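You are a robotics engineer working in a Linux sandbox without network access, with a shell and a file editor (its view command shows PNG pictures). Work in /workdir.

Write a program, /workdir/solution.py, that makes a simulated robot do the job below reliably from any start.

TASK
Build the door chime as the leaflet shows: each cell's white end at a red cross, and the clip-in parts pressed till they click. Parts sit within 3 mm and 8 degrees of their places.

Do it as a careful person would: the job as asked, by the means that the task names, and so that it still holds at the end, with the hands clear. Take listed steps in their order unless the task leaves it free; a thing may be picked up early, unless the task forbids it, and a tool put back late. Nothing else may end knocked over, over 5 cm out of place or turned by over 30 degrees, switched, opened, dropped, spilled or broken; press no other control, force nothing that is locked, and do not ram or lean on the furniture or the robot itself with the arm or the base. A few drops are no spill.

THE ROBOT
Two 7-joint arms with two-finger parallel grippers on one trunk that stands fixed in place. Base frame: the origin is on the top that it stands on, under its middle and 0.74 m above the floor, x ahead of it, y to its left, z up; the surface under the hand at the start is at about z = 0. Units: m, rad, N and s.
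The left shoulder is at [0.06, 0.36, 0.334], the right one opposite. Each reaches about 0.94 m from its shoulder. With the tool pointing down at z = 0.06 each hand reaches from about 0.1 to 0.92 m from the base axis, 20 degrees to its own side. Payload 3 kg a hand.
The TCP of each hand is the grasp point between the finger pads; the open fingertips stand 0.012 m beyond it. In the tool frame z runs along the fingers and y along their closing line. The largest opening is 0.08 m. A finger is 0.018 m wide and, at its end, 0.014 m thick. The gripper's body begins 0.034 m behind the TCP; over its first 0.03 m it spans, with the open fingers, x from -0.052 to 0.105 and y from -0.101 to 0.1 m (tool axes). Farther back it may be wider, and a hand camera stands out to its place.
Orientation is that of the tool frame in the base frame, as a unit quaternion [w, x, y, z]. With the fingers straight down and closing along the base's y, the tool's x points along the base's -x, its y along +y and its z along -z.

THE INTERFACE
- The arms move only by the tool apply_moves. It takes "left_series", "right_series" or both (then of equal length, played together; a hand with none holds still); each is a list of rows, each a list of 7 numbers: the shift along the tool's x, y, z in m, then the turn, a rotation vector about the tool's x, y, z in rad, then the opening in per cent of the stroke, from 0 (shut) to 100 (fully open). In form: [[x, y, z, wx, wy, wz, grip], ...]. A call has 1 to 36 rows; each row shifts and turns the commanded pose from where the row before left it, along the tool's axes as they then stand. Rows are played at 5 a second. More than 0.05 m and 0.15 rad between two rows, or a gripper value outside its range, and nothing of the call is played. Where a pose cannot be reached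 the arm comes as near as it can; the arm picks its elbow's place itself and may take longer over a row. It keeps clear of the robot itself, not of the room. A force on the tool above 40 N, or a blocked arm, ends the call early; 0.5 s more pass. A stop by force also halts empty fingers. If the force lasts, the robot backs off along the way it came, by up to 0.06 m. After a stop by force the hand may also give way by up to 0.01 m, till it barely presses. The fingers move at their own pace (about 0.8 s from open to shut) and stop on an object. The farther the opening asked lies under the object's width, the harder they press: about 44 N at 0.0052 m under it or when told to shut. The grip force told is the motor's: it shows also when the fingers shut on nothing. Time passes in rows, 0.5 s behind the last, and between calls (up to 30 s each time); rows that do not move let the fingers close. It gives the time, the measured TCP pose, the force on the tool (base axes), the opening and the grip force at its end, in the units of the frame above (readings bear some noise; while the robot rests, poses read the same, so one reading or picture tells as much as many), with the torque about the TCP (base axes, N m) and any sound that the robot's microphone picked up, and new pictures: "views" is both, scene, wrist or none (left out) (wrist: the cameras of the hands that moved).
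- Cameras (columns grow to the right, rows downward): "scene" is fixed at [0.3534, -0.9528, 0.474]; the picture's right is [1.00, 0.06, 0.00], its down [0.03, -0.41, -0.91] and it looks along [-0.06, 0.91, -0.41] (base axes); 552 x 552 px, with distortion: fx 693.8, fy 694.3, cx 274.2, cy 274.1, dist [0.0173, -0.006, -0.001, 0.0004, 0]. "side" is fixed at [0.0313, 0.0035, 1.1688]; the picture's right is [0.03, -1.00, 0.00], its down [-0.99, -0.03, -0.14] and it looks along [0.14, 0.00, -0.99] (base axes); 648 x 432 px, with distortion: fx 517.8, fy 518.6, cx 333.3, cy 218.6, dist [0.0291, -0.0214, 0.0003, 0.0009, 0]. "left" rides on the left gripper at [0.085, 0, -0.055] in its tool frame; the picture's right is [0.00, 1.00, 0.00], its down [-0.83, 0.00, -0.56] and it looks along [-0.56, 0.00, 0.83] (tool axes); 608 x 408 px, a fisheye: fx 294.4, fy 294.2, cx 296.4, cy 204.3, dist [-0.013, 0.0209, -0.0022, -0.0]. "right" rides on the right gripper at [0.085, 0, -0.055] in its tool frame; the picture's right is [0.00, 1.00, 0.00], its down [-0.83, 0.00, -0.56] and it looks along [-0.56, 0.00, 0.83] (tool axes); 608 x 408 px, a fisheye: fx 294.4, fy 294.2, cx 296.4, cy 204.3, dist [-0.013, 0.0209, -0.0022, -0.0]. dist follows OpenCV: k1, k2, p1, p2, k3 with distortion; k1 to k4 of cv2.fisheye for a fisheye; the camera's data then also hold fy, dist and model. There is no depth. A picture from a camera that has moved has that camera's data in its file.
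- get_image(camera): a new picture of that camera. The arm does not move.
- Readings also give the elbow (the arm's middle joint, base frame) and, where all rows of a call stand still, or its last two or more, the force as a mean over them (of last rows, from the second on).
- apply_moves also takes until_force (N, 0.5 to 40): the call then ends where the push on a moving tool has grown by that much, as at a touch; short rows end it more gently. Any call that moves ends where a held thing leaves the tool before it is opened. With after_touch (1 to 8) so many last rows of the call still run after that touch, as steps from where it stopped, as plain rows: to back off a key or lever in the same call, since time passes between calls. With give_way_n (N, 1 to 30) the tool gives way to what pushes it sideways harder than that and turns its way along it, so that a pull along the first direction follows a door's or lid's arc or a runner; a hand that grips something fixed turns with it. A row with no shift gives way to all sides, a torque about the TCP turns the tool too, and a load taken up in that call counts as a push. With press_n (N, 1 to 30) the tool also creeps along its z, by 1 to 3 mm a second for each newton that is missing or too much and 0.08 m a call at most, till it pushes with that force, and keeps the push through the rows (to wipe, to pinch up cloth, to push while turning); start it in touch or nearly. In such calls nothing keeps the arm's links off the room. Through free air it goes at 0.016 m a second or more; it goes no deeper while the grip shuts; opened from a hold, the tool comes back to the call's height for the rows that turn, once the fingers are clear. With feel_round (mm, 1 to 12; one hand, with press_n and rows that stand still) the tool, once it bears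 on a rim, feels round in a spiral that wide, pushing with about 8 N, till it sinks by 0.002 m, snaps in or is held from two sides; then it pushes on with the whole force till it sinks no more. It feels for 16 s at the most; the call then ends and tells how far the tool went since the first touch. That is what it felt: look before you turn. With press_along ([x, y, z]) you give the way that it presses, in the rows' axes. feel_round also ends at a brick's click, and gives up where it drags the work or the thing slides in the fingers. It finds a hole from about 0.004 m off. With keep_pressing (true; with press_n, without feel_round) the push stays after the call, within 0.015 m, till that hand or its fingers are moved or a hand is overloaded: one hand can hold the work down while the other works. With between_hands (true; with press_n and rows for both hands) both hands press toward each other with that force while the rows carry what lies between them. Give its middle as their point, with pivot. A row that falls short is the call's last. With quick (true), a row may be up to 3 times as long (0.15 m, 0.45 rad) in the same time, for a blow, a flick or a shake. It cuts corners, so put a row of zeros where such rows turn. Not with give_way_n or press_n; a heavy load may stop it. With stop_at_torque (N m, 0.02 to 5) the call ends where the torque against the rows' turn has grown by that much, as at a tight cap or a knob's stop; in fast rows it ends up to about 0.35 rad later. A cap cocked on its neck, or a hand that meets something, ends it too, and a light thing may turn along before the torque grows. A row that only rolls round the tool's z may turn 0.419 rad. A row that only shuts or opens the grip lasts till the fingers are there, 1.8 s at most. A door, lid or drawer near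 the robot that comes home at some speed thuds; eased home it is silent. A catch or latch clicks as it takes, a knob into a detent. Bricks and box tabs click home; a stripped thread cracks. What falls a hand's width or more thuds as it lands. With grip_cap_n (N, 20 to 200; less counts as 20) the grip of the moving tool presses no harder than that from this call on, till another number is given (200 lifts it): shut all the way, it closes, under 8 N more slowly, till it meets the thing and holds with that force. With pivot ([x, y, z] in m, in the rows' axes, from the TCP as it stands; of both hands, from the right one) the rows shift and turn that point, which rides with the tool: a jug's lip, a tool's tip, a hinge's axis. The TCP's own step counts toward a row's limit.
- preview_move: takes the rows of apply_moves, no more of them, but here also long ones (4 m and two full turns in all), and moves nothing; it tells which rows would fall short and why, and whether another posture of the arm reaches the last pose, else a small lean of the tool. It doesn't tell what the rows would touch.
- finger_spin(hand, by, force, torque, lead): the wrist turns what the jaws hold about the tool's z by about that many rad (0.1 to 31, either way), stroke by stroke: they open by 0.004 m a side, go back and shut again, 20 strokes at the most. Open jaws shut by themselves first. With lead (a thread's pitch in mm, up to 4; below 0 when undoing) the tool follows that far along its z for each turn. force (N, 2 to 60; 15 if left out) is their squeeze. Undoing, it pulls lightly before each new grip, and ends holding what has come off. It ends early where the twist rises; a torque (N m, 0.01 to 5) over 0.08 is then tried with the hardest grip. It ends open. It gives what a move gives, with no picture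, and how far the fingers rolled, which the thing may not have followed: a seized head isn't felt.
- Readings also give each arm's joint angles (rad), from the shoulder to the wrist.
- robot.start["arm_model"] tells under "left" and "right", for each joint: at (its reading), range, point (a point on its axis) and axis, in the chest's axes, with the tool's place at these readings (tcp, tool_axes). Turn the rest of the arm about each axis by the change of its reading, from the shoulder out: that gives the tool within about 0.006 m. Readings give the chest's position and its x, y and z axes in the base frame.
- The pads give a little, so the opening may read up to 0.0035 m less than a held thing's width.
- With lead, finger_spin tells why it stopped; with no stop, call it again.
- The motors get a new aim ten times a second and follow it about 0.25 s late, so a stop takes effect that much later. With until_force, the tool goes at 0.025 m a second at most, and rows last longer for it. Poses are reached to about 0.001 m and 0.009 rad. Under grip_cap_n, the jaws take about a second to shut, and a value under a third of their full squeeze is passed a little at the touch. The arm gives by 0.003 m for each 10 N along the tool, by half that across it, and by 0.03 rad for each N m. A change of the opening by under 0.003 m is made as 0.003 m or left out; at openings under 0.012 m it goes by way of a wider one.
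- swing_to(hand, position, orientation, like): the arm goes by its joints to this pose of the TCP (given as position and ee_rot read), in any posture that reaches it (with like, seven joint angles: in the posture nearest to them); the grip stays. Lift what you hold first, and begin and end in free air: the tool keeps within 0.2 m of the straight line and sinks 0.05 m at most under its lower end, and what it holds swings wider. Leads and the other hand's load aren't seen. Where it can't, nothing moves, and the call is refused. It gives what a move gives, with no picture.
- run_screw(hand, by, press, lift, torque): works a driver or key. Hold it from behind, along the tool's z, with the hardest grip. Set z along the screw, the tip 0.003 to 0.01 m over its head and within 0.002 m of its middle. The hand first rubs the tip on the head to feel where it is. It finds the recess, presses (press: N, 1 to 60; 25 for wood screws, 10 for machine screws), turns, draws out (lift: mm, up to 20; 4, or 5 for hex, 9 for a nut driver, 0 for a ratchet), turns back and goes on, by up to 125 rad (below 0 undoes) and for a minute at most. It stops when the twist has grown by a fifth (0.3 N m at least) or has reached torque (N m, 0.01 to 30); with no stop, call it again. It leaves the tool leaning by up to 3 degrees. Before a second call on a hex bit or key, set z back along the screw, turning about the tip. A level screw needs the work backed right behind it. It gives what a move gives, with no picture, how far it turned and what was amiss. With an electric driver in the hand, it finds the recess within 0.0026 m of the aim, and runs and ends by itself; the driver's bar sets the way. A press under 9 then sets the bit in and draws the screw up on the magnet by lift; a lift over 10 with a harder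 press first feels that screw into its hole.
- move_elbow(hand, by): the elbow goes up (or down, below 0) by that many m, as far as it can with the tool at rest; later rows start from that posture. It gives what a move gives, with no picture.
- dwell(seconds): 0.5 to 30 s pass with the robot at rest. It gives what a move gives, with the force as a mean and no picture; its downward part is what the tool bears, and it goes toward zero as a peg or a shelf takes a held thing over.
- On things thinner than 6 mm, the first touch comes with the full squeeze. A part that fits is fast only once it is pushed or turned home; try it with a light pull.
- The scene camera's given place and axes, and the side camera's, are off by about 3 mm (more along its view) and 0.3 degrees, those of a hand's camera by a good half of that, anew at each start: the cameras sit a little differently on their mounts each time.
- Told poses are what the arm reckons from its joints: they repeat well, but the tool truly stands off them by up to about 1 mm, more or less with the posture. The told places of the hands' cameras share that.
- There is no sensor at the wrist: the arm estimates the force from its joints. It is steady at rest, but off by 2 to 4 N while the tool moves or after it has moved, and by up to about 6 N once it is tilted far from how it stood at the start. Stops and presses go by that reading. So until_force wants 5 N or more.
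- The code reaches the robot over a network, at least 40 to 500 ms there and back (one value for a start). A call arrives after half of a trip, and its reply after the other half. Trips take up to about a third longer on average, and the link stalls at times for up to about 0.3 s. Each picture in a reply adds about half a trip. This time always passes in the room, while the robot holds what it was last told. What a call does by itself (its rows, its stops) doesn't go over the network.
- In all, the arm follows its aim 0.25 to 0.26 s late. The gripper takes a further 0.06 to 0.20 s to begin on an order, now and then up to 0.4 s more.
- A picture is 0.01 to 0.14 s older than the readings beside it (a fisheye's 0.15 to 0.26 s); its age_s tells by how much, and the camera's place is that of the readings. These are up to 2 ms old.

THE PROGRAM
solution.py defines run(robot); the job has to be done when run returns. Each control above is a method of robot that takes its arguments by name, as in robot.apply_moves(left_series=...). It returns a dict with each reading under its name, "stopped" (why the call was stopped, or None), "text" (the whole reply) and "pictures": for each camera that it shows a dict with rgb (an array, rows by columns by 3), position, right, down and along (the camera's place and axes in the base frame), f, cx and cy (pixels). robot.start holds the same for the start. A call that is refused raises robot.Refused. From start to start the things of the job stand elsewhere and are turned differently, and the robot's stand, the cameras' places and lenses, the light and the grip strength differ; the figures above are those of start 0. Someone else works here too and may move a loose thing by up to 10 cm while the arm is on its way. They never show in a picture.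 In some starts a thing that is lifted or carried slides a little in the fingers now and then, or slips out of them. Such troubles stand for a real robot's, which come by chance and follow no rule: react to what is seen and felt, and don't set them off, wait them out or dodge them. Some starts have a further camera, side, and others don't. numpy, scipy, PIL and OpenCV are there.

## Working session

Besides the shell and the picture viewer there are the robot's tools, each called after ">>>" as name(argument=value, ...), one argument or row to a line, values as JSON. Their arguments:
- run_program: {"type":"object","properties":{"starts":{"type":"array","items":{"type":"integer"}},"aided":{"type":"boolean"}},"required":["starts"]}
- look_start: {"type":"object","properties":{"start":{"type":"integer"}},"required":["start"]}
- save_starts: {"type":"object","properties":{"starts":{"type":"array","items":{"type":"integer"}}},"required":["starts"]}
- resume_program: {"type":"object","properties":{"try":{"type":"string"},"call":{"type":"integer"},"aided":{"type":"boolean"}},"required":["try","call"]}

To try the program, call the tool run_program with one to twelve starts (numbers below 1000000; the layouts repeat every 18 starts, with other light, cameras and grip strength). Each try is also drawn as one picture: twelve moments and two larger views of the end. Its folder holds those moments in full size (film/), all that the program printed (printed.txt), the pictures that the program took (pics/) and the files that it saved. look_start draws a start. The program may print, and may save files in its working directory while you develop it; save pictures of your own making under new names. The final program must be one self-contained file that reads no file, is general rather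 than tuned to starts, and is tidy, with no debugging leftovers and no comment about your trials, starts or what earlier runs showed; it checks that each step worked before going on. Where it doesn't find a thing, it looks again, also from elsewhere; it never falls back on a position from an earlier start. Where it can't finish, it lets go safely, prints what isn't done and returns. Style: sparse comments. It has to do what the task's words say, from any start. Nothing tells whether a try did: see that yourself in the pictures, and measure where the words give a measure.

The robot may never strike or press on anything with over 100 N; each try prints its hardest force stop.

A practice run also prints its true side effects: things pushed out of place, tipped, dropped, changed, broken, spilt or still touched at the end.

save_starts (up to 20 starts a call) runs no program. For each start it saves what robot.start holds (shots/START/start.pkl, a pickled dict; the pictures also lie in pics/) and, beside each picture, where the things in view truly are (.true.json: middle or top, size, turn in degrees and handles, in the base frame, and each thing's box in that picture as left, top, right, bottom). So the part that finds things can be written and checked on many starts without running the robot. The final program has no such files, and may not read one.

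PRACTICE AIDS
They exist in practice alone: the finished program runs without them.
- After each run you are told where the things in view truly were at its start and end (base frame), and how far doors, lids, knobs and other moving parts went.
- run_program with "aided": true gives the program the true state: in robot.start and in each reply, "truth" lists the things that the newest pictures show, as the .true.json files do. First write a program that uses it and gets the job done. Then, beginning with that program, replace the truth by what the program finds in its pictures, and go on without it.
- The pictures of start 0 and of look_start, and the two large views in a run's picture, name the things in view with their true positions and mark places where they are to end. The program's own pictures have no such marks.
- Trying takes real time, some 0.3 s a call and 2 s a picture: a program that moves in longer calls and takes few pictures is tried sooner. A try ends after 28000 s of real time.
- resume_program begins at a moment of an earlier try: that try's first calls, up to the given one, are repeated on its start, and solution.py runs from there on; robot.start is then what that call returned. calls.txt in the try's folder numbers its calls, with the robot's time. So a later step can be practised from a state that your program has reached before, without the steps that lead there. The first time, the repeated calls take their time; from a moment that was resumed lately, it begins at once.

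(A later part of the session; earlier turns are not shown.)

```bash
cd /workdir; python - <<'E'
s=open('/workdir/src/c_wfind.py').read()
a=s.index('class Patch:'); b=s.index('class Sighting')
s=s[:a]+'''class Patch:
    """A square of a view around a place, against which poses of a part are scored."""
    SIZE = 64

    def __init__(self, view, kind, place, others):
        self.view, self.kind = view, kind
        sight = place - view.pose[:3, 3]
        across = unit(np.cross(sight, view.pose[:3, 1]))
        self.steps = np.array([across, np.cross(unit(sight), across)]) * (2.6 * kind.shape.radius + 0.016) / self.SIZE
        self.rays = unit(sight + (np.indices((self.SIZE, self.SIZE)).reshape(2, -1).T - self.SIZE / 2) @ self.steps)
        self.behind = view.render(self.rays, others)
        pixels = view.project(view.pose[:3, 3] + self.rays)
        colours = view.sample(pixels)
        self.seen = view.covers(pixels) & (self.behind[1] != UNKNOWN)
        cost = paint_costs(colours)[np.arange(len(colours)), self.behind[1]]
        plain = self.seen & (cost < 0.12)
        light = np.median(colours[plain].sum(1) / self.behind[2][plain].sum(1)) if plain.sum() > 200 else 1.0
        self.tones = tone(colours / np.clip(light, 0.6, 1.3))
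        self.background = np.minimum(cost, 0.4)

    def gains(self, colour):
        """For each pixel, how much better that colour explains it than what lies behind the part."""
        return self.seen * (self.background - np.minimum(np.linalg.norm(self.tones - tone(colour), axis=-1), 0.45) + 0.1)

    def gain(self, pose):
        """The summed gain of the part in that pose, and the area that it covers (square m)."""
        _, _, colour, met = self.view.render_over(self.rays, self.kind.shape, pose, self.behind)
        return np.array([self.gains(colour)[met].sum(), self.seen[met].sum()]) * self.steps[0] @ np.eye(2) if False else np.array([self.gains(colour)[met].sum(), self.seen[met].sum()]) * np.sum(self.steps[0] ** 2)

    def slide(self, poses):
        """Shifts each pose level to where it explains the most; returns the gains and the shifted poses."""
        shape, origin, size = self.kind.shape, self.view.pose[:3, 3], self.SIZE
        paints, rises = np.repeat(np.unique(shape.paint), 3), np.tile([0, 0.5, 1], len(np.unique(shape.paint)))
        spectra = np.fft.rfft2(self.gains(shaded(paints, rises)[:, None]).reshape(-1, size, size))
        shifts = (np.indices((size, size)).reshape(2, -1).T + size // 2) % size - size // 2
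        found = []
        for pose in poses:
            depth, face = shape.cast(apply(inverse(pose), origin), self.rays @ pose[:3, :3])
            rise = np.round(2 * np.clip(shape.planes[face, :3] @ pose[2, :3], 0, 1)) / 2
            masks = np.isfinite(depth) & (shape.paint[face] == paints[:, None]) & (rise == rises[:, None])
            gains = np.fft.irfft2((spectra * np.fft.rfft2(masks.reshape(-1, size, size)).conj()).sum(0)).ravel()
            best = np.argmax(np.where(np.linalg.norm(shifts, axis=1) < size / 4, gains, -np.inf))
            sight = apply(pose, self.kind.centre) - origin
            moved = sight + shifts[best] @ self.steps
            found.append((gains[best], shifted(pose, moved * sight[2] / moved[2] - sight)))
        return found


'''+s[b:]
s=s.replace('''        return np.array([self.gains(colour)[met].sum(), self.seen[met].sum()]) * self.steps[0] @ np.eye(2) if False else np.array(''','''        return np.array(''')
s=s.replace('''        poses = [patches[-1].centred(kind.resting(up, yaw, place, floor)) for yaw in np.arange(0, 360, 15) * DEG]
        gains = np.array([patches[-1].gain(pose)[0] for pose in poses])
        peaks = np.flatnonzero((gains >= np.roll(gains, 1)) & (gains > np.roll(gains, -1)))
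        guesses += [(gains[peak], poses[peak]) for peak in peaks]
''','''        found = patches[-1].slide([kind.resting(up, yaw, place, floor) for yaw in np.arange(0, 360, 10) * DEG])
        gains = np.array([gain for gain, _ in found])
        guesses += [found[peak] for peak in np.flatnonzero((gains >= np.roll(gains, 1)) & (gains > np.roll(gains, -1)))]
''')
open('/workdir/src/c_wfind.py','w').write(s)
E
cat > t3.py <<'E'
from t2 import *
T=things(3); sc=scene_of(T); ims=[]; cols=defaultdict(list); stat=defaultdict(list); t0=time.time()
OFF={'bar mount':180,'striker coil':0,'terminal block':0,'short resonator':270,'long resonator':270}
for f in sorted(glob.glob('runs/006_start3/p0[1-4]*.pkl')+glob.glob('runs/003_start3/p0[23]*part.pkl')):
    v=View(pic(f),.08,CAMERA)
    for t in T:
        k=KN.get(t['name']); p=np.array(t['centre'])
        if k is None or np.linalg.norm(p-v.pose[:3,3])>0.25 or not v.covers(v.project(p),25) or v.render(unit(p-v.pose[:3,3])[None],[])[1][0]==0: continue
        if k is COIL and p[1]<-.4 and f>'runs/006_start3/p026': continue
        s=identify([v],k,p+[.005,-.004,0],sc,TRAY_FLOOR if k is CELL else 0)
        c=apply(s.pose,k.centre); yaw=np.degrees(np.arctan2(s.pose[1,2],s.pose[0,2])); e=(yaw-t['yaw']-OFF.get(t['name'],0)+180)%360-180
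        ok=np.linalg.norm(c-p)<.005 and s.pose[2,:3]@k.rests[0]>.9 and (abs(e)<8 or t['name'] not in OFF)
        stat[k.name].append([ok,s.quality,s.match,s.lead,(c-p)[2]*1e3])
        if not ok: print(f[5:22],k.name,((c-p)*1e3).round(1),s.pose[2,:3].round(),round(e),'q %.2f m %.2f lead %.2f'%(s.quality,s.match,s.lead))
        else:
            P=Patch(v,k,c,sc); d,pa,col,met=v.render_over(P.rays,k.shape,s.pose,P.behind); rgb=np.exp(P.tones+0.55/0.45*P.tones.mean(1,keepdims=True))-14
            key=np.where(met&P.seen,pa*2+(np.abs(col-SHADES[pa,0]).sum(1)<8),-1); key[(np.abs(col-SHADES[pa,0]).sum(1)>8)&(np.abs(col-SHADES[pa,1]).sum(1)>8)]=-1
            for u in np.unique(key[key>=0]):
                m=cv2.erode((key==u).reshape(64,64).astype(np.uint8),np.ones((2,2),np.uint8)).ravel()>0
                if m.sum()>5: cols[(PAINTS[u//2],u%2)].append(np.median(rgb[m],0))
for n,l in stat.items(): l=np.array(l); g=l[l[:,0]>0]; print(n,len(g),len(l),'min',g[:,1:].min(0),'med',np.median(g[:,1:],0))
for k in sorted(cols): print(k,len(cols[k]),np.median(cols[k],0).round(),np.percentile(np.array(cols[k]).mean(1),[10,90]).round())
print(time.time()-t0)
E
python t3.py
```

```text
006_start3/p016_s terminal block [ 0.1 -0.1 -0.7] [ 1. -0. -0.] 177 q 0.81 m 0.20 lead 0.00Traceback (most recent call last):
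  File "/workdir/t3.py", line 11, in <module>
    c=apply(s.pose,k.centre); yaw=np.degrees(np.arctan2(s.pose[1,2],s.pose[0,2])); e=(yaw-t['yaw']-OFF.get(t['name'],0)+180)%360-180
            ^^^^^^
AttributeError: 'NoneType' object has no attribute 'pose'
```

```bash
cd /workdir; sed -i 's/^        c=apply(s.pose,k.centre); yaw=np.degrees(np.arctan2(s.pose\[1,2\],s.pose\[0,2\])); e=/        if s is None: print(f,k.name,"none",v.project(p)); continue\n&/' t3.py; python t3.py
```

```text
006_start3/p016_s terminal block [ 0.1 -0.1 -0.7] [ 1. -0. -0.] 177 q 0.81 m 0.20 lead 0.00
runs/006_start3/p025_term.pkl coil none [257.74  94.96]
strap 9 9 min [ 0.79  0.05  0.11 -1.51] med [ 0.85  0.21  0.42 -0.12]
coil 12 12 min [ 0.57  0.1   0.41 -2.15] med [ 0.75  0.11  0.63 -1.62]
cell 11 11 min [ 0.54  0.09  0.   -2.19] med [ 0.79  0.15  0.02 -0.94]
terminal block 12 13 min [ 0.72  0.1   0.02 -1.36] med [ 0.85  0.21  0.08 -0.57]
bar mount 27 27 min [ 0.55  0.11  0.04 -1.05] med [ 0.87  0.23  0.11 -0.59]
short resonator 11 11 min [ 0.68  0.25  0.11 -1.99] med [ 0.87  0.3   0.15 -1.33]
long resonator 9 9 min [ 0.7   0.19  0.04 -2.15] med [ 0.85  0.26  0.07 -1.8 ]
('black', np.int64(0)) 12 [29. 18.  4.] [11. 31.]
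('black', np.int64(1)) 36 [26. 22. 21.] [13. 58.]
('blue', np.int64(0)) 7 [25. 46. 78.] [37. 64.]
('blue', np.int64(1)) 11 [ 27.  85. 157.] [ 77. 101.]
('copper', np.int64(0)) 1 [123.  52.   2.] [59. 59.]
('copper', np.int64(1)) 12 [168.  77.  13.] [ 66. 130.]
('green', np.int64(0)) 10 [21. 60.  8.] [25. 38.]
('green', np.int64(1)) 12 [ 38. 122.  53.] [63. 83.]
('grey', np.int64(0)) 15 [40. 30. 21.] [19. 39.]
('grey', np.int64(1)) 20 [86. 87. 87.] [ 71. 114.]
('red', np.int64(0)) 25 [99. 25.  2.] [36. 54.]
('red', np.int64(1)) 27 [184.  58.  23.] [85. 93.]
('steel', np.int64(0)) 6 [103.  74.  29.] [64. 72.]
('white', np.int64(0)) 2 [125. 106.  82.] [ 98. 110.]
('yellow', np.int64(0)) 7 [143. 101.   2.] [ 69. 101.]
('yellow', np.int64(1)) 9 [220. 170.  30.] [137. 147.]
32.266684770584106
```

```bash
cd /workdir; python - <<'E'
s=open('/workdir/src/b_models.py').read()
a=s.index('COLOURS = {'); b=s.index('PAINTS =')
s=s[:a]+'''COLOURS = {
    "unknown": ((128, 128, 128), (128, 128, 128)), "wood": ((170, 130, 80), (95, 68, 34)),
    "mat": ((45, 85, 65), (28, 50, 35)), "white": ((225, 215, 192), (135, 116, 90)),
    "grey": ((86, 88, 90), (42, 32, 25)), "black": ((34, 31, 32), (27, 18, 7)),
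    "red": ((188, 58, 24), (102, 26, 3)), "green": ((37, 123, 54), (21, 62, 11)),
    "yellow": ((222, 172, 26), (146, 102, 3)), "blue": ((27, 83, 163), (24, 45, 82)),
    "copper": ((185, 84, 17), (118, 48, 3)), "brass": ((200, 150, 25), (120, 75, 12)),
    "steel": ((175, 165, 160), (108, 78, 34)),
}
'''+s[b:]
open('/workdir/src/b_models.py','w').write(s)
E
cat > t4.py <<'E'
from t2 import *
T=things(3); sc=scene_of(T); P0=sc[0][1] if sc[0][0] is PLATE else sc[1][1]
fs=sorted(glob.glob('runs/006_start3/p*plate.pkl')+glob.glob('runs/003_start3/p*plate.pkl'))
views=[View(pic(f),.08,CAMERA) for f in fs]; ims=[]; M=[]
for v in views:
    t0=time.time(); P,q=fit([v],PLATE,P0,[],[.005]*3+[.02]*3,(8,4,2,2))
    m=step_between(CAMERA,inverse(v.tool)@P0@inverse(P)@v.pose)*[1e3,1e3,1e3,57.3,57.3,57.3]; M.append(m)
    print(m,round(q,2),round(time.time()-t0,1)); v.P=P
print(np.mean(M,0),np.std(M,0))
for i in (2,5,9,13):
    v=views[i]; o=Outline(v,PLATE,v.P,[]); o.search(v.P,2); ims.append(draw(v,[(o,v.P)],2.5,(304,190),(380,280)))
save('v/a.png',grid(ims,2))
E
python t4.py
```

```text
[-1.6   0.77  0.3  -0.01 -0.12  0.38] 0.99 0.8
[-1.37  0.27  1.   -0.03 -0.07  0.06] 0.92 0.9
[-1.27  0.02  0.73  0.3  -0.08  0.21] 0.92 1.0
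[-0.78 -0.13  0.14  0.02  0.    0.09] 0.85 0.9
[-1.4  -0.06  0.22  0.04 -0.09  0.15] 0.96 0.9
[-1.12  0.38  0.37  0.04 -0.2   0.11] 0.89 1.0
[-0.44 -0.31 -0.15  0.1  -0.06  0.1 ] 0.96 0.9
[-2.09 -0.73 -0.27  0.03  0.01  0.1 ] 0.99 0.8
[-1.76 -0.03  0.44  0.02 -0.02  0.09] 0.97 0.8
[-1.74  0.92  0.4   0.1  -0.14  0.1 ] 0.99 0.8
[-2.53  0.07  0.34 -0.01 -0.17  0.05] 0.98 0.8
[-2.44  0.22  0.03  0.   -0.14  0.02] 0.92 0.8
[-2.68  0.59  0.05  0.09 -0.1   0.1 ] 0.95 1.1
[-2.18  0.75 -0.03  0.13 -0.17  0.16] 0.97 0.9
[-2.32  0.18 -0.13 -0.1   0.04  0.  ] 0.89 0.8
[-2.06  0.66  0.   -0.01 -0.08  0.11] 0.92 1.1
[-2.12  0.96  0.44  0.19 -0.15  0.08] 0.88 0.8
[-0.66 -0.29  0.01 -0.04 -0.05  0.09] 0.84 1.1
[-0.53 -0.09  0.56  0.06 -0.15  0.1 ] 0.91 1.2
[-1.22 -0.03  0.27  0.13 -0.09  0.1 ] 0.93 1.1
[-1.61  0.21  0.24  0.05 -0.09  0.11] [0.67 0.44 0.31 0.09 0.06 0.08]
```

View /workdir/v/a.png

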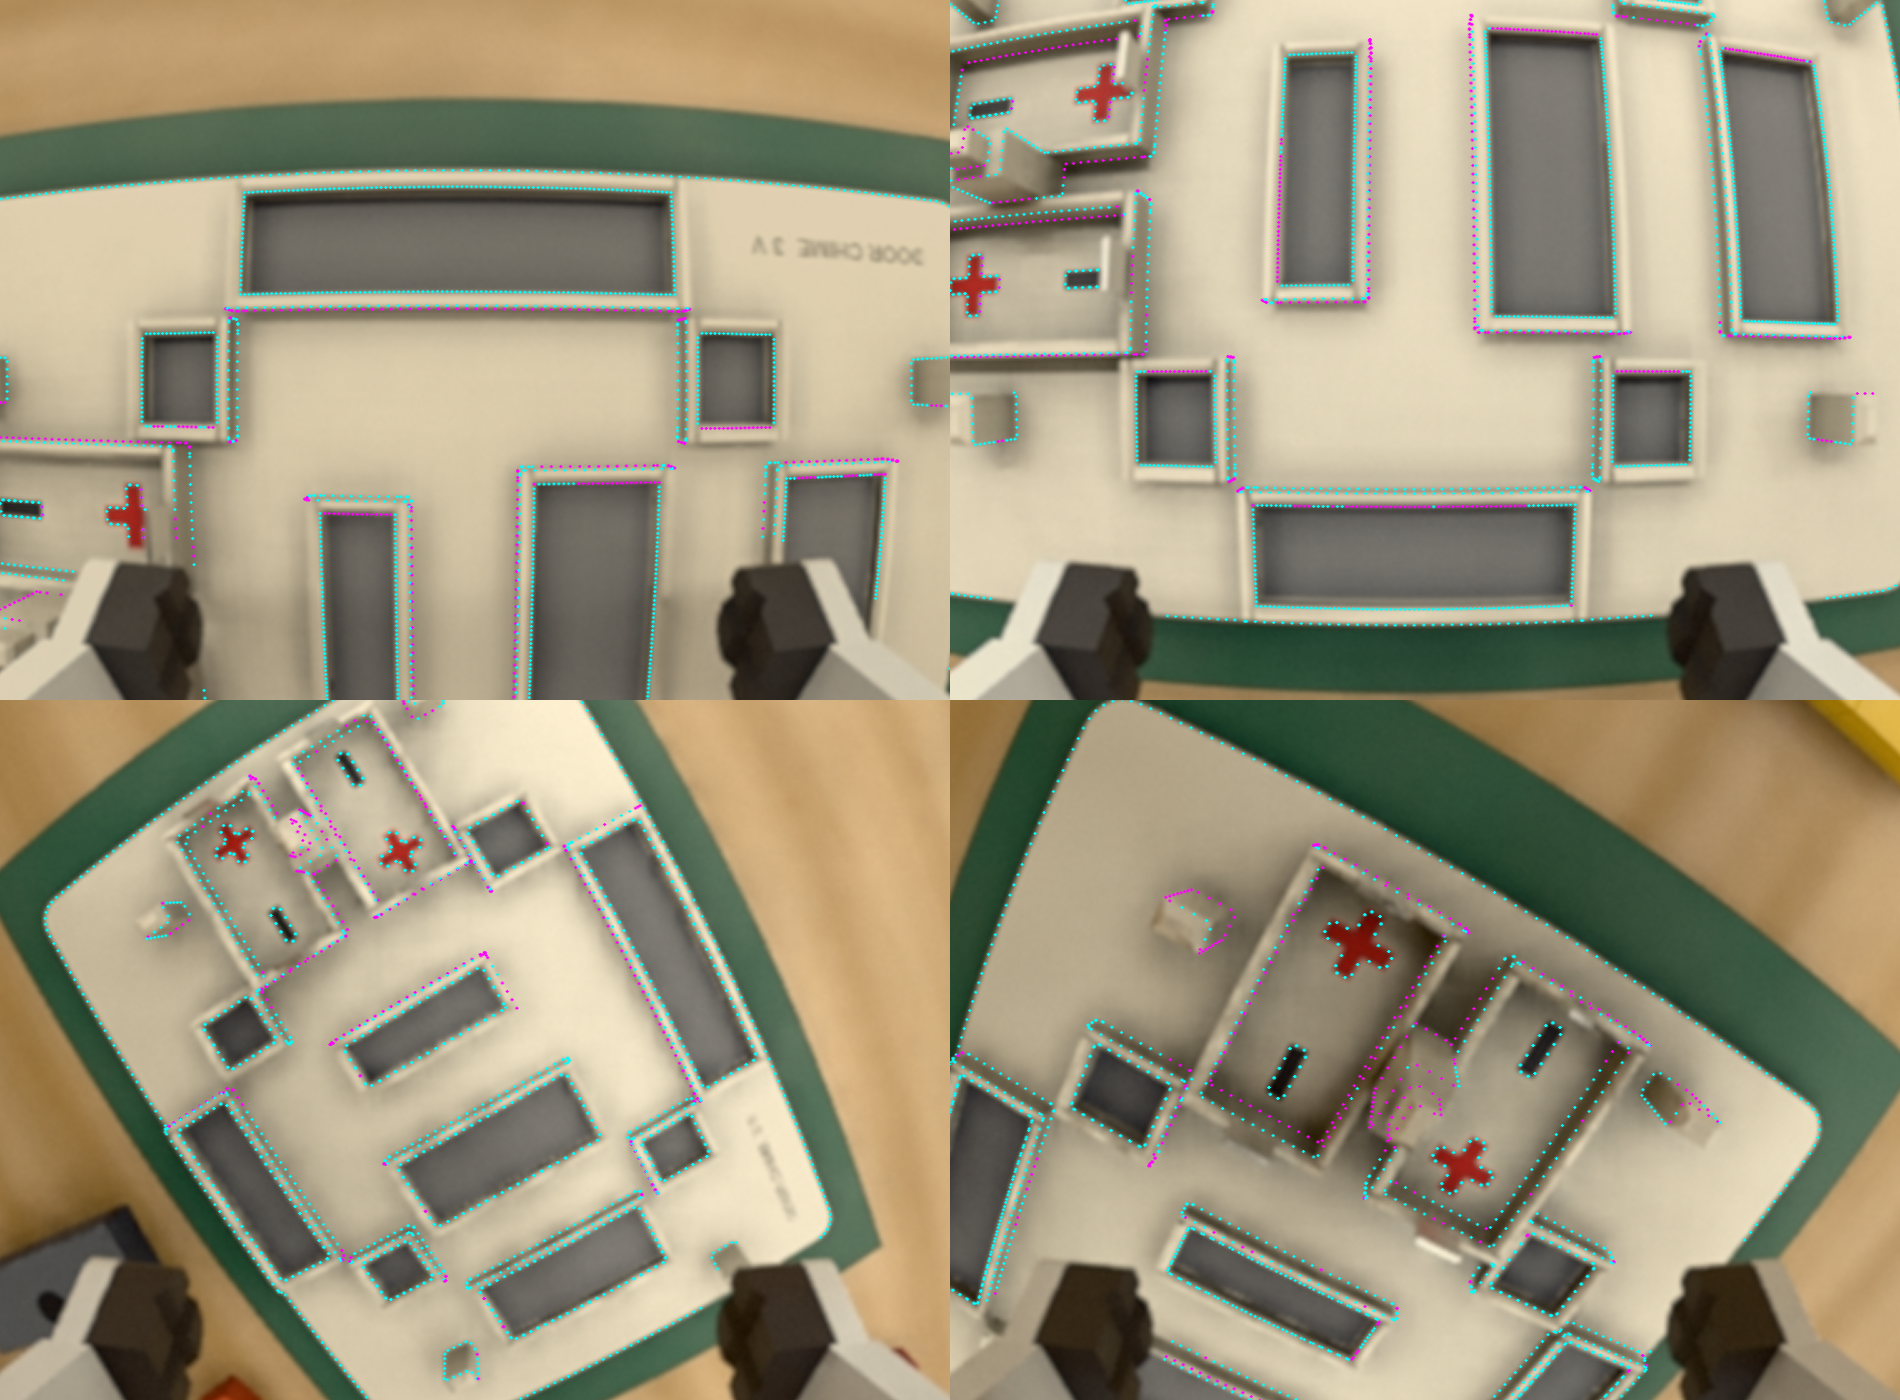

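```bash
cd /workdir; cat > t5.py <<'E'
from t2 import *
import S
T=things(3); sc=scene_of(T); MR=nudged(CAMERA,np.array([-.0016,0.0002,.0003,.001,-.0015,.002]))
items=[]
for f in sorted(glob.glob('runs/006_start3/p0[1-4]*.pkl')+glob.glob('runs/003_start3/p0[23]*part.pkl')):
    d=pickle.load(open(f,'rb')); right='right' in d['pictures']
    v=View(pic(f),.08,MR if right else CAMERA)
    for t in T:
        k=KN.get(t['name']); p=np.array(t['centre'])
        if k is None or np.linalg.norm(p-v.pose[:3,3])>0.18 or not v.covers(v.project(p),45) or v.render(unit(p-v.pose[:3,3])[None],[])[1][0]==0: continue
        if k is COIL and p[1]<-.4 and f>'runs/006_start3/p025': continue
        s=identify([v],k,p,sc,TRAY_FLOOR if k is CELL else 0,rests=k.rests[:1]); items.append((v,k,p,s.pose))
pickle.dump([(v,k.name,p,P) for v,k,p,P in items],open('v/items.pkl','wb'))
for g in (1,1.5,2.2):
    st=defaultdict(list)
    for v,k,p,P in items:
        im=v.image; v.image=(np.maximum(im,0)/170)**g*170
        o_t=S.tone; 
        P2,q=fit([v],k.shape,P,sc,(.008,.008,.01,.003,.003,.1),(2,2,2)); v.image=im
        st[k.name].append(np.r_[(apply(P2,k.centre)-p)[2]*1e3,q])
    print(g,{n:(np.median(l,0).round(2).tolist(),np.std(l,0)[0].round(2)) for n,l in st.items()})
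ims=[]
for v,k,p,P in items[::2][:20]:
    o=Outline(v,k.shape,P,sc); o.search(P,2); w=k.shape.radius*2.3/np.linalg.norm(p-v.pose[:3,3])*294; w=int(w)
    ims.append(cv2.resize(draw(v,[(o,P)],360/w,v.project(p),(w,w),0.7),(360,360)))
save('v/a.png',grid(ims,5))
E
python t5.py
```

```text
1 {'strap': ([-0.42, 0.86], np.float64(0.29)), 'coil': ([-2.43, 0.75], np.float64(0.63)), 'cell': ([-2.58, 0.78], np.float64(1.51)), 'terminal block': ([-1.75, 0.88], np.float64(0.66)), 'short resonator': ([-2.33, 0.96], np.float64(0.57)), 'bar mount': ([-2.73, 0.97], np.float64(0.67)), 'long resonator': ([-2.25, 0.93], np.float64(0.66))}
1.5 {'strap': ([-0.58, 1.0], np.float64(0.3)), 'coil': ([-2.01, 0.75], np.float64(0.71)), 'cell': ([-2.75, 0.81], np.float64(1.38)), 'terminal block': ([-0.92, 0.91], np.float64(0.58)), 'short resonator': ([-2.15, 0.91], np.float64(0.63)), 'bar mount': ([-2.15, 0.97], np.float64(0.62)), 'long resonator': ([-1.99, 0.91], np.float64(0.81))}
2.2 {'strap': ([-0.61, 1.0], np.float64(0.37)), 'coil': ([-1.61, 0.67], np.float64(0.78)), 'cell': ([-2.89, 0.74], np.float64(0.89)), 'terminal block': ([-0.14, 0.92], np.float64(0.55)), 'short resonator': ([-1.85, 0.87], np.float64(0.56)), 'bar mount': ([-1.85, 0.96], np.float64(0.79)), 'long resonator': ([-1.61, 0.91], np.float64(0.91))}
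```

View /workdir/v/a.png

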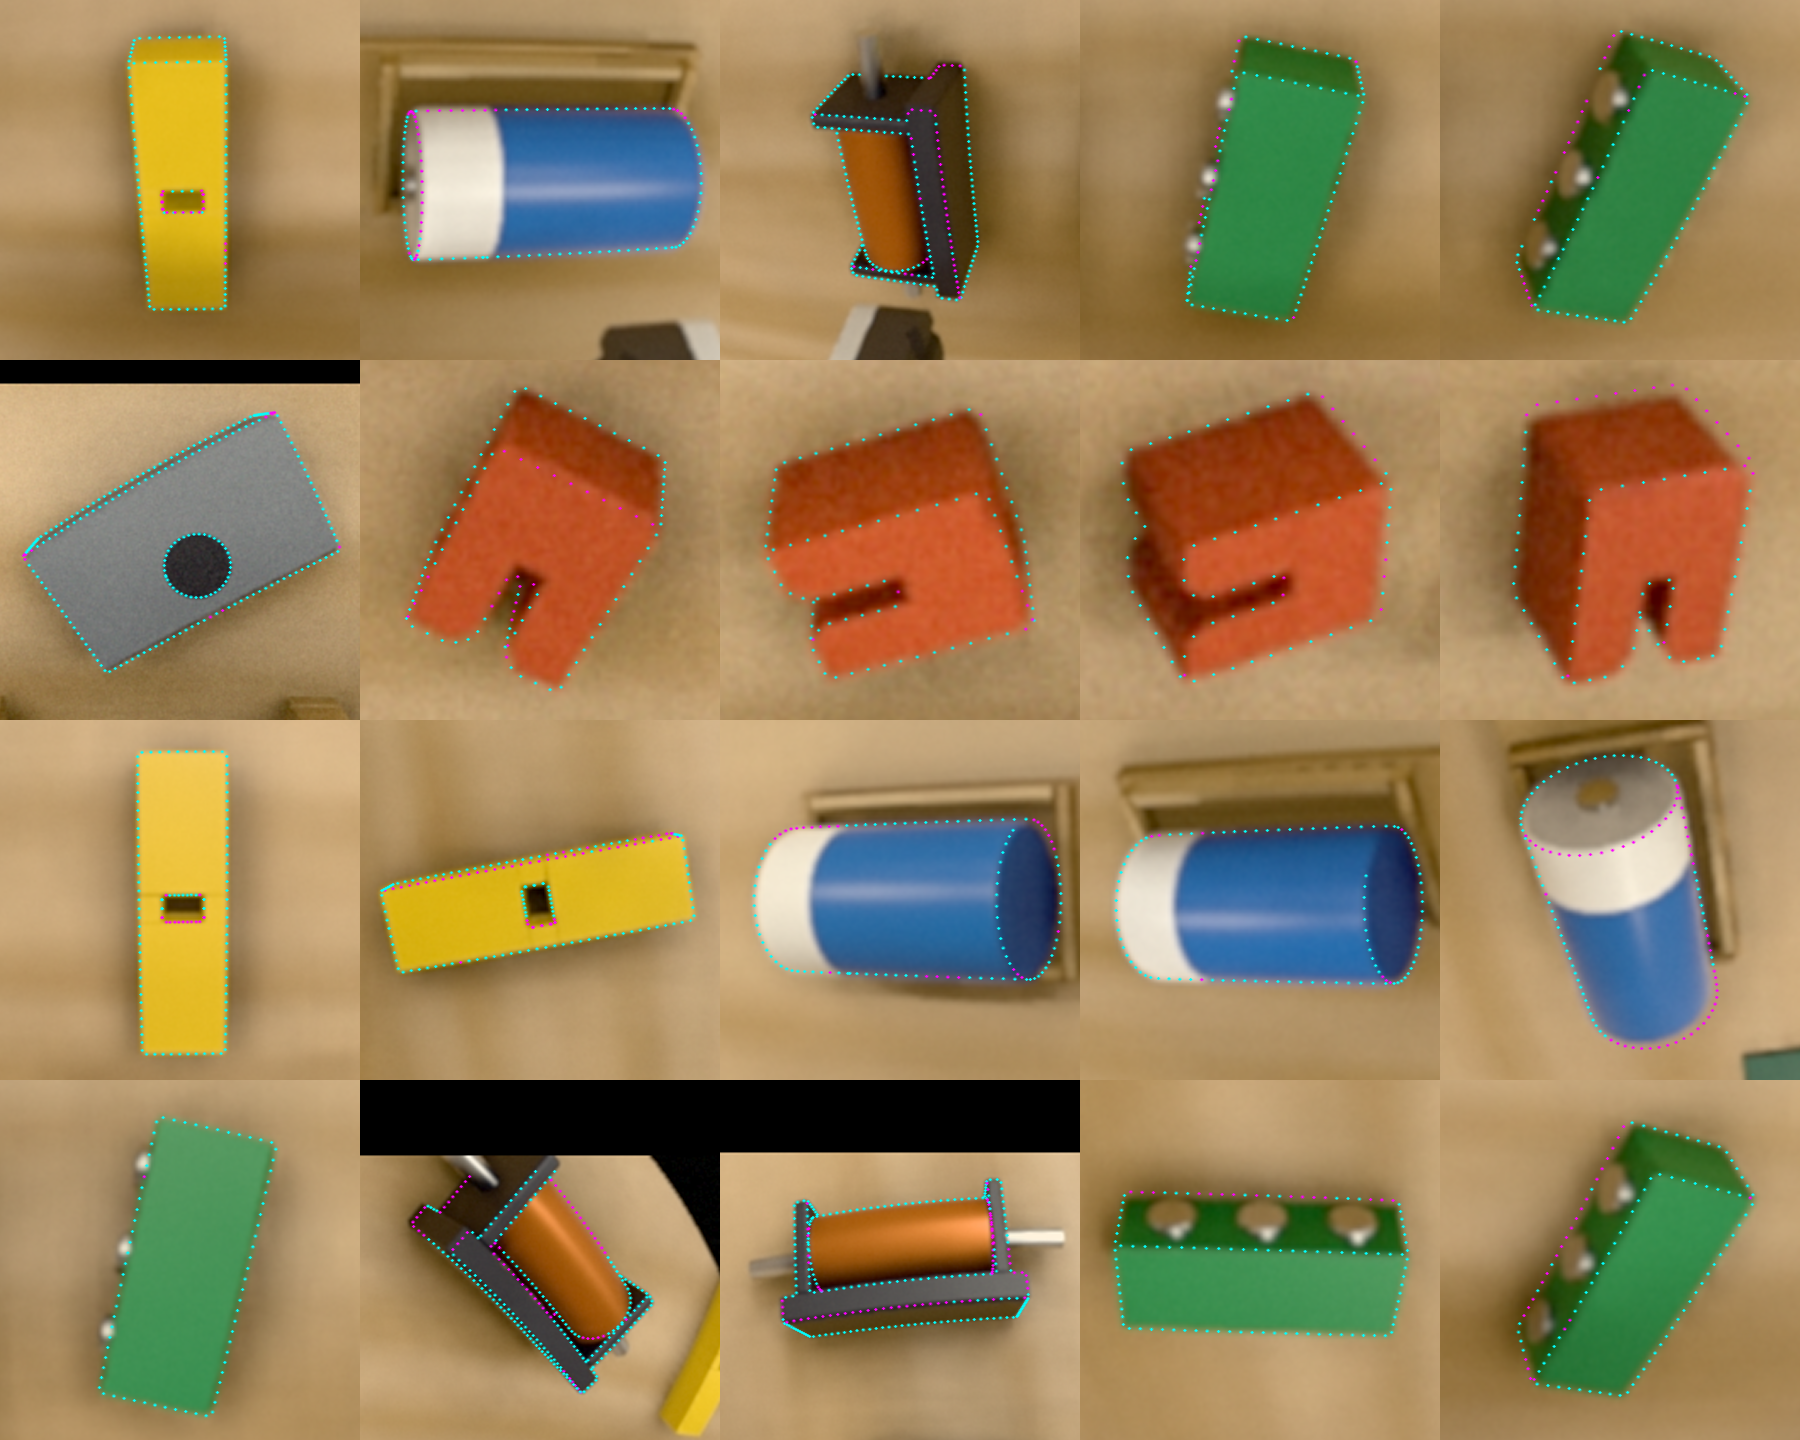

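```bash
cd /workdir; python - <<'E'
s=open('/workdir/src/a_geom.py').read()
s=s.replace('''            depth[chunk] = np.where((enter < leave) & (enter > 0), enter, np.inf).min(1)
            face[chunk] = (entering == depth[chunk, None]).argmax(1)
''','''            enter = np.where((enter < leave) & (enter > 0), enter, np.inf)
            depth[chunk] = enter.min(1)
            face[chunk] = np.where(self.owner == enter.argmin(1)[:, None], entering, -np.inf).argmax(1)
''')
s=s.replace('''        self.first = np.cumsum([0] + sizes[:-1])
''','''        self.first, self.owner = np.cumsum([0] + sizes[:-1]), np.repeat(np.arange(len(prisms)), sizes)
''')
open('/workdir/src/a_geom.py','w').write(s)
s=open('/workdir/src/c_view.py').read()
s=s.replace('''        (depth_a, paint_a, colour_a, _), (depth_b, paint_b, colour_b, _) = sides
''','''        (depth_a, paint_a, colour_a, met_a), (depth_b, paint_b, colour_b, met_b) = sides
        points = points + across @ pose[:3, :3] * BEVEL * (1.0 * met_a - met_b)[:, None]
''')
s=s.replace('''        slope = np.linalg.norm(colours[:, 4:] - colours[:, :-4], axis=2)
''','''        light = 130 * (np.maximum(colours, 0) / 130) ** 1.5
        slope = np.linalg.norm(light[:, 4:] - light[:, :-4], axis=2)
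''')
open('/workdir/src/c_view.py','w').write(s)
s=open('/workdir/src/b_models.py').read()
s=s.replace("PLATE_TOP = 6.8 * MM\n","BEVEL = 0.2 * MM\nPLATE_TOP = 6.8 * MM\n")
open('/workdir/src/b_models.py','w').write(s)
E
sed -i 's/for g in (1,1.5,2.2)/for g in (1,)/' t5.py; python t5.py
cat > src/e_room.py <<'E'


# ---------------------------------------------------------------- keeping clear of things

class Boxes:
    """Oriented boxes: their centres, their axes (as rows) and their half sizes."""

    def __init__(self, centres, axes, halves):
        self.centres, self.axes, self.halves = centres, axes, halves

    @staticmethod
    def around(bounds, pose=np.eye(4), margin=0.0):
        bounds = np.array(bounds, float).reshape(-1, 2, 3)
        return Boxes(apply(pose, bounds.mean(1)), np.tile(pose[:3, :3].T, (len(bounds), 1, 1)), np.ptp(bounds, axis=1) / 2 + margin)

    def __add__(self, other):
        return Boxes(np.r_[self.centres, other.centres], np.r_[self.axes, other.axes], np.r_[self.halves, other.halves])

    def __getitem__(self, which):
        return Boxes(self.centres[which], self.axes[which], self.halves[which])

    def carried(self, poses):
        """The boxes at each of the poses, one set after the other."""
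        turns = poses[:, :3, :3].transpose(0, 2, 1)
        return Boxes((self.centres @ turns + poses[:, None, :3, 3]).reshape(-1, 3),
                     (self.axes @ turns[:, None]).reshape(-1, 3, 3), np.tile(self.halves, (len(poses), 1)))

    def distances(self, points):
        local = points @ self.axes.reshape(-1, 3).T - np.einsum("mij,mj->mi", self.axes, self.centres).ravel()
        return np.linalg.norm(np.maximum(np.abs(local).reshape(len(points), -1, 3) - self.halves, 0), axis=-1)

    def lowest(self, up=EZ):
        return self.centres @ up - np.sum(np.abs(self.axes @ up) * self.halves, 1)

    def gaps(self, other):
        """For each box, a lower bound on its distance from the other boxes, up to 4 cm."""
        gaps = np.full(len(self.centres), 0.04)
        near = other.distances(self.centres) - np.linalg.norm(self.halves, axis=1)[:, None] < 0.04
        mine, theirs = np.nonzero(near)
        a, b = self[mine], other[theirs]
        axes = np.concatenate([a.axes, b.axes, unit(np.cross(a.axes[:, :, None], b.axes[:, None]) + 1e-6).reshape(-1, 9, 3)], 1)
        reach = sum(np.abs(axes @ boxes.axes.transpose(0, 2, 1)) @ boxes.halves[..., None] for boxes in (a, b))
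        np.minimum.at(gaps, mine, (np.abs(axes @ (b.centres - a.centres)[..., None]) - reach).max(1)[:, 0])
        return gaps


def hand_boxes(opening):
    half = opening / 2 / MM
    bounds = [((-30, -104, -105), (30, 104, -34)), ((-52, -18, -82), (0, 18, -44)),
              ((0, -20, -88), (75, 20, -55)), ((70, -22, -85), (99, 22, -49))]
    for side in (1, -1):
        for width, inner, outer, back, tip in ((9, 0, 14.2, 4, 12.3), (9.5, 0, 17, -3, 4), (11, 0, 22, -13, -3), (12, 3, 29, -34, -13)):
            bounds.append(((-width, side * (half + inner), back), (width, side * (half + outer), tip)))
    return Boxes.around(np.array(bounds) * MM)


# The arm as spheres: link (from the shoulder out), place on that link, radius.
SPHERES = np.array([
    (0, 0, -80, 0, 62), (0, 0, -30, 0, 62), (0, 0, 0, -120, 62), (0, 0, 0, -170, 62),
    (1, 0, 0, 30, 62), (1, 0, 0, 80, 62), (1, 0, -120, 0, 62), (1, 0, -170, 0, 62),
    (2, 0, 0, -60, 55), (2, 0, 0, -100, 62), (2, 80, 60, 0, 57), (2, 80, 20, 0, 57),
    (3, 0, 0, 20, 57), (3, 0, 0, 60, 57), (3, -80, 95, 0, 62), (3, -80, 60, 0, 57),
    (4, 0, 0, -220, 62), (4, 0, 50, -180, 52), (4, 0, 80, -130, 38), (4, 0, 88, -70, 38), (4, 0, 35, 0, 58), (4, 0, 75, 0, 58),
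    (5, 0, 0, 0, 60), (5, 85, 30, 0, 52), (5, 85, -10, 0, 52), (6, 0, 0, 75, 48), (6, 42, 42, 80, 28), (6, 42, -42, 80, 28)])
SPHERE_LINKS, RADII = SPHERES[:, 0], SPHERES[:, 4] * MM
TRUNK = Boxes.around([((-0.15, -0.035, 0), (0.072, 0.035, 0.11)), ((-0.05, -0.05, 0), (0.05, 0.05, 0.07)),
                      ((-0.03, -0.03, 0), (0.03, 0.03, 1.2))]
                     + [((-0.1, y - 0.095, 0), (0.13, y + 0.095, 0.14)) for y in (0.36, -0.36)])


def spheres(links):
    links = links[:, SPHERE_LINKS]
    return np.einsum("nsij,sj->nsi", links[..., :3, :3], SPHERES[:, 1:4] * MM) + links[..., :3, 3]


class Room:
    """What one arm has to keep clear of: small things in detail and in bulk, large things, and the other arm."""

    def __init__(self, chain, detail, bulk, large, other_links):
        self.chain, self.other = chain, spheres(other_links[None])[0]
        large = large + TRUNK + hand_boxes(0.08)[:4].carried(other_links[None, 7])
        large = Boxes(large.centres, large.axes, large.halves + 8 * MM)
        self.detail, self.bulk = detail + large, bulk + large

    def tool_gaps(self, tools, boxes):
        boxes = boxes.carried(tools)
        return np.minimum(boxes.gaps(self.detail), boxes.lowest()).reshape(len(tools), -1).min(1)

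    def arm_gaps(self, angles, hand):
        """The room that the arm's links have, less a margin, for each posture."""
        links = self.chain.links(angles)
        centres, count = spheres(links), len(angles)
        outer, inner = SPHERE_LINKS >= 2, SPHERE_LINKS <= 1
        moving = centres[:, outer]
        things = np.minimum(self.bulk.distances(moving.reshape(-1, 3)).min(1).reshape(count, -1), moving[..., 2]) - RADII[outer]
        other = np.linalg.norm(centres[:, 4:, None] - self.other, axis=-1) - RADII[4:, None] - RADII - 0.02
        own = np.linalg.norm(centres[:, -10:, None] - centres[:, None, inner], axis=-1) - RADII[-10:, None] - RADII[inner]
        around = np.concatenate([centres[:, inner], np.broadcast_to(self.other, centres.shape)], 1)
        local = (around - links[:, None, 7, :3, 3]) @ links[:, 7, :3, :3]
        tool = hand.distances(local.reshape(-1, 3)).min(1).reshape(count, -1) - np.r_[RADII[inner], RADII + 0.02]
        return np.min([gaps.reshape(count, -1).min(1) for gaps in (things, other, own, tool)], 0) - 0.008
E
```

```text
1 {'strap': ([0.62, 0.84], np.float64(0.33)), 'coil': ([-1.09, 0.72], np.float64(0.78)), 'cell': ([-2.1, 0.89], np.float64(0.54)), 'terminal block': ([0.08, 0.95], np.float64(0.56)), 'short resonator': ([-1.33, 0.96], np.float64(0.87)), 'bar mount': ([0.02, 0.98], np.float64(0.75)), 'long resonator': ([-1.01, 0.93], np.float64(1.1))}
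```

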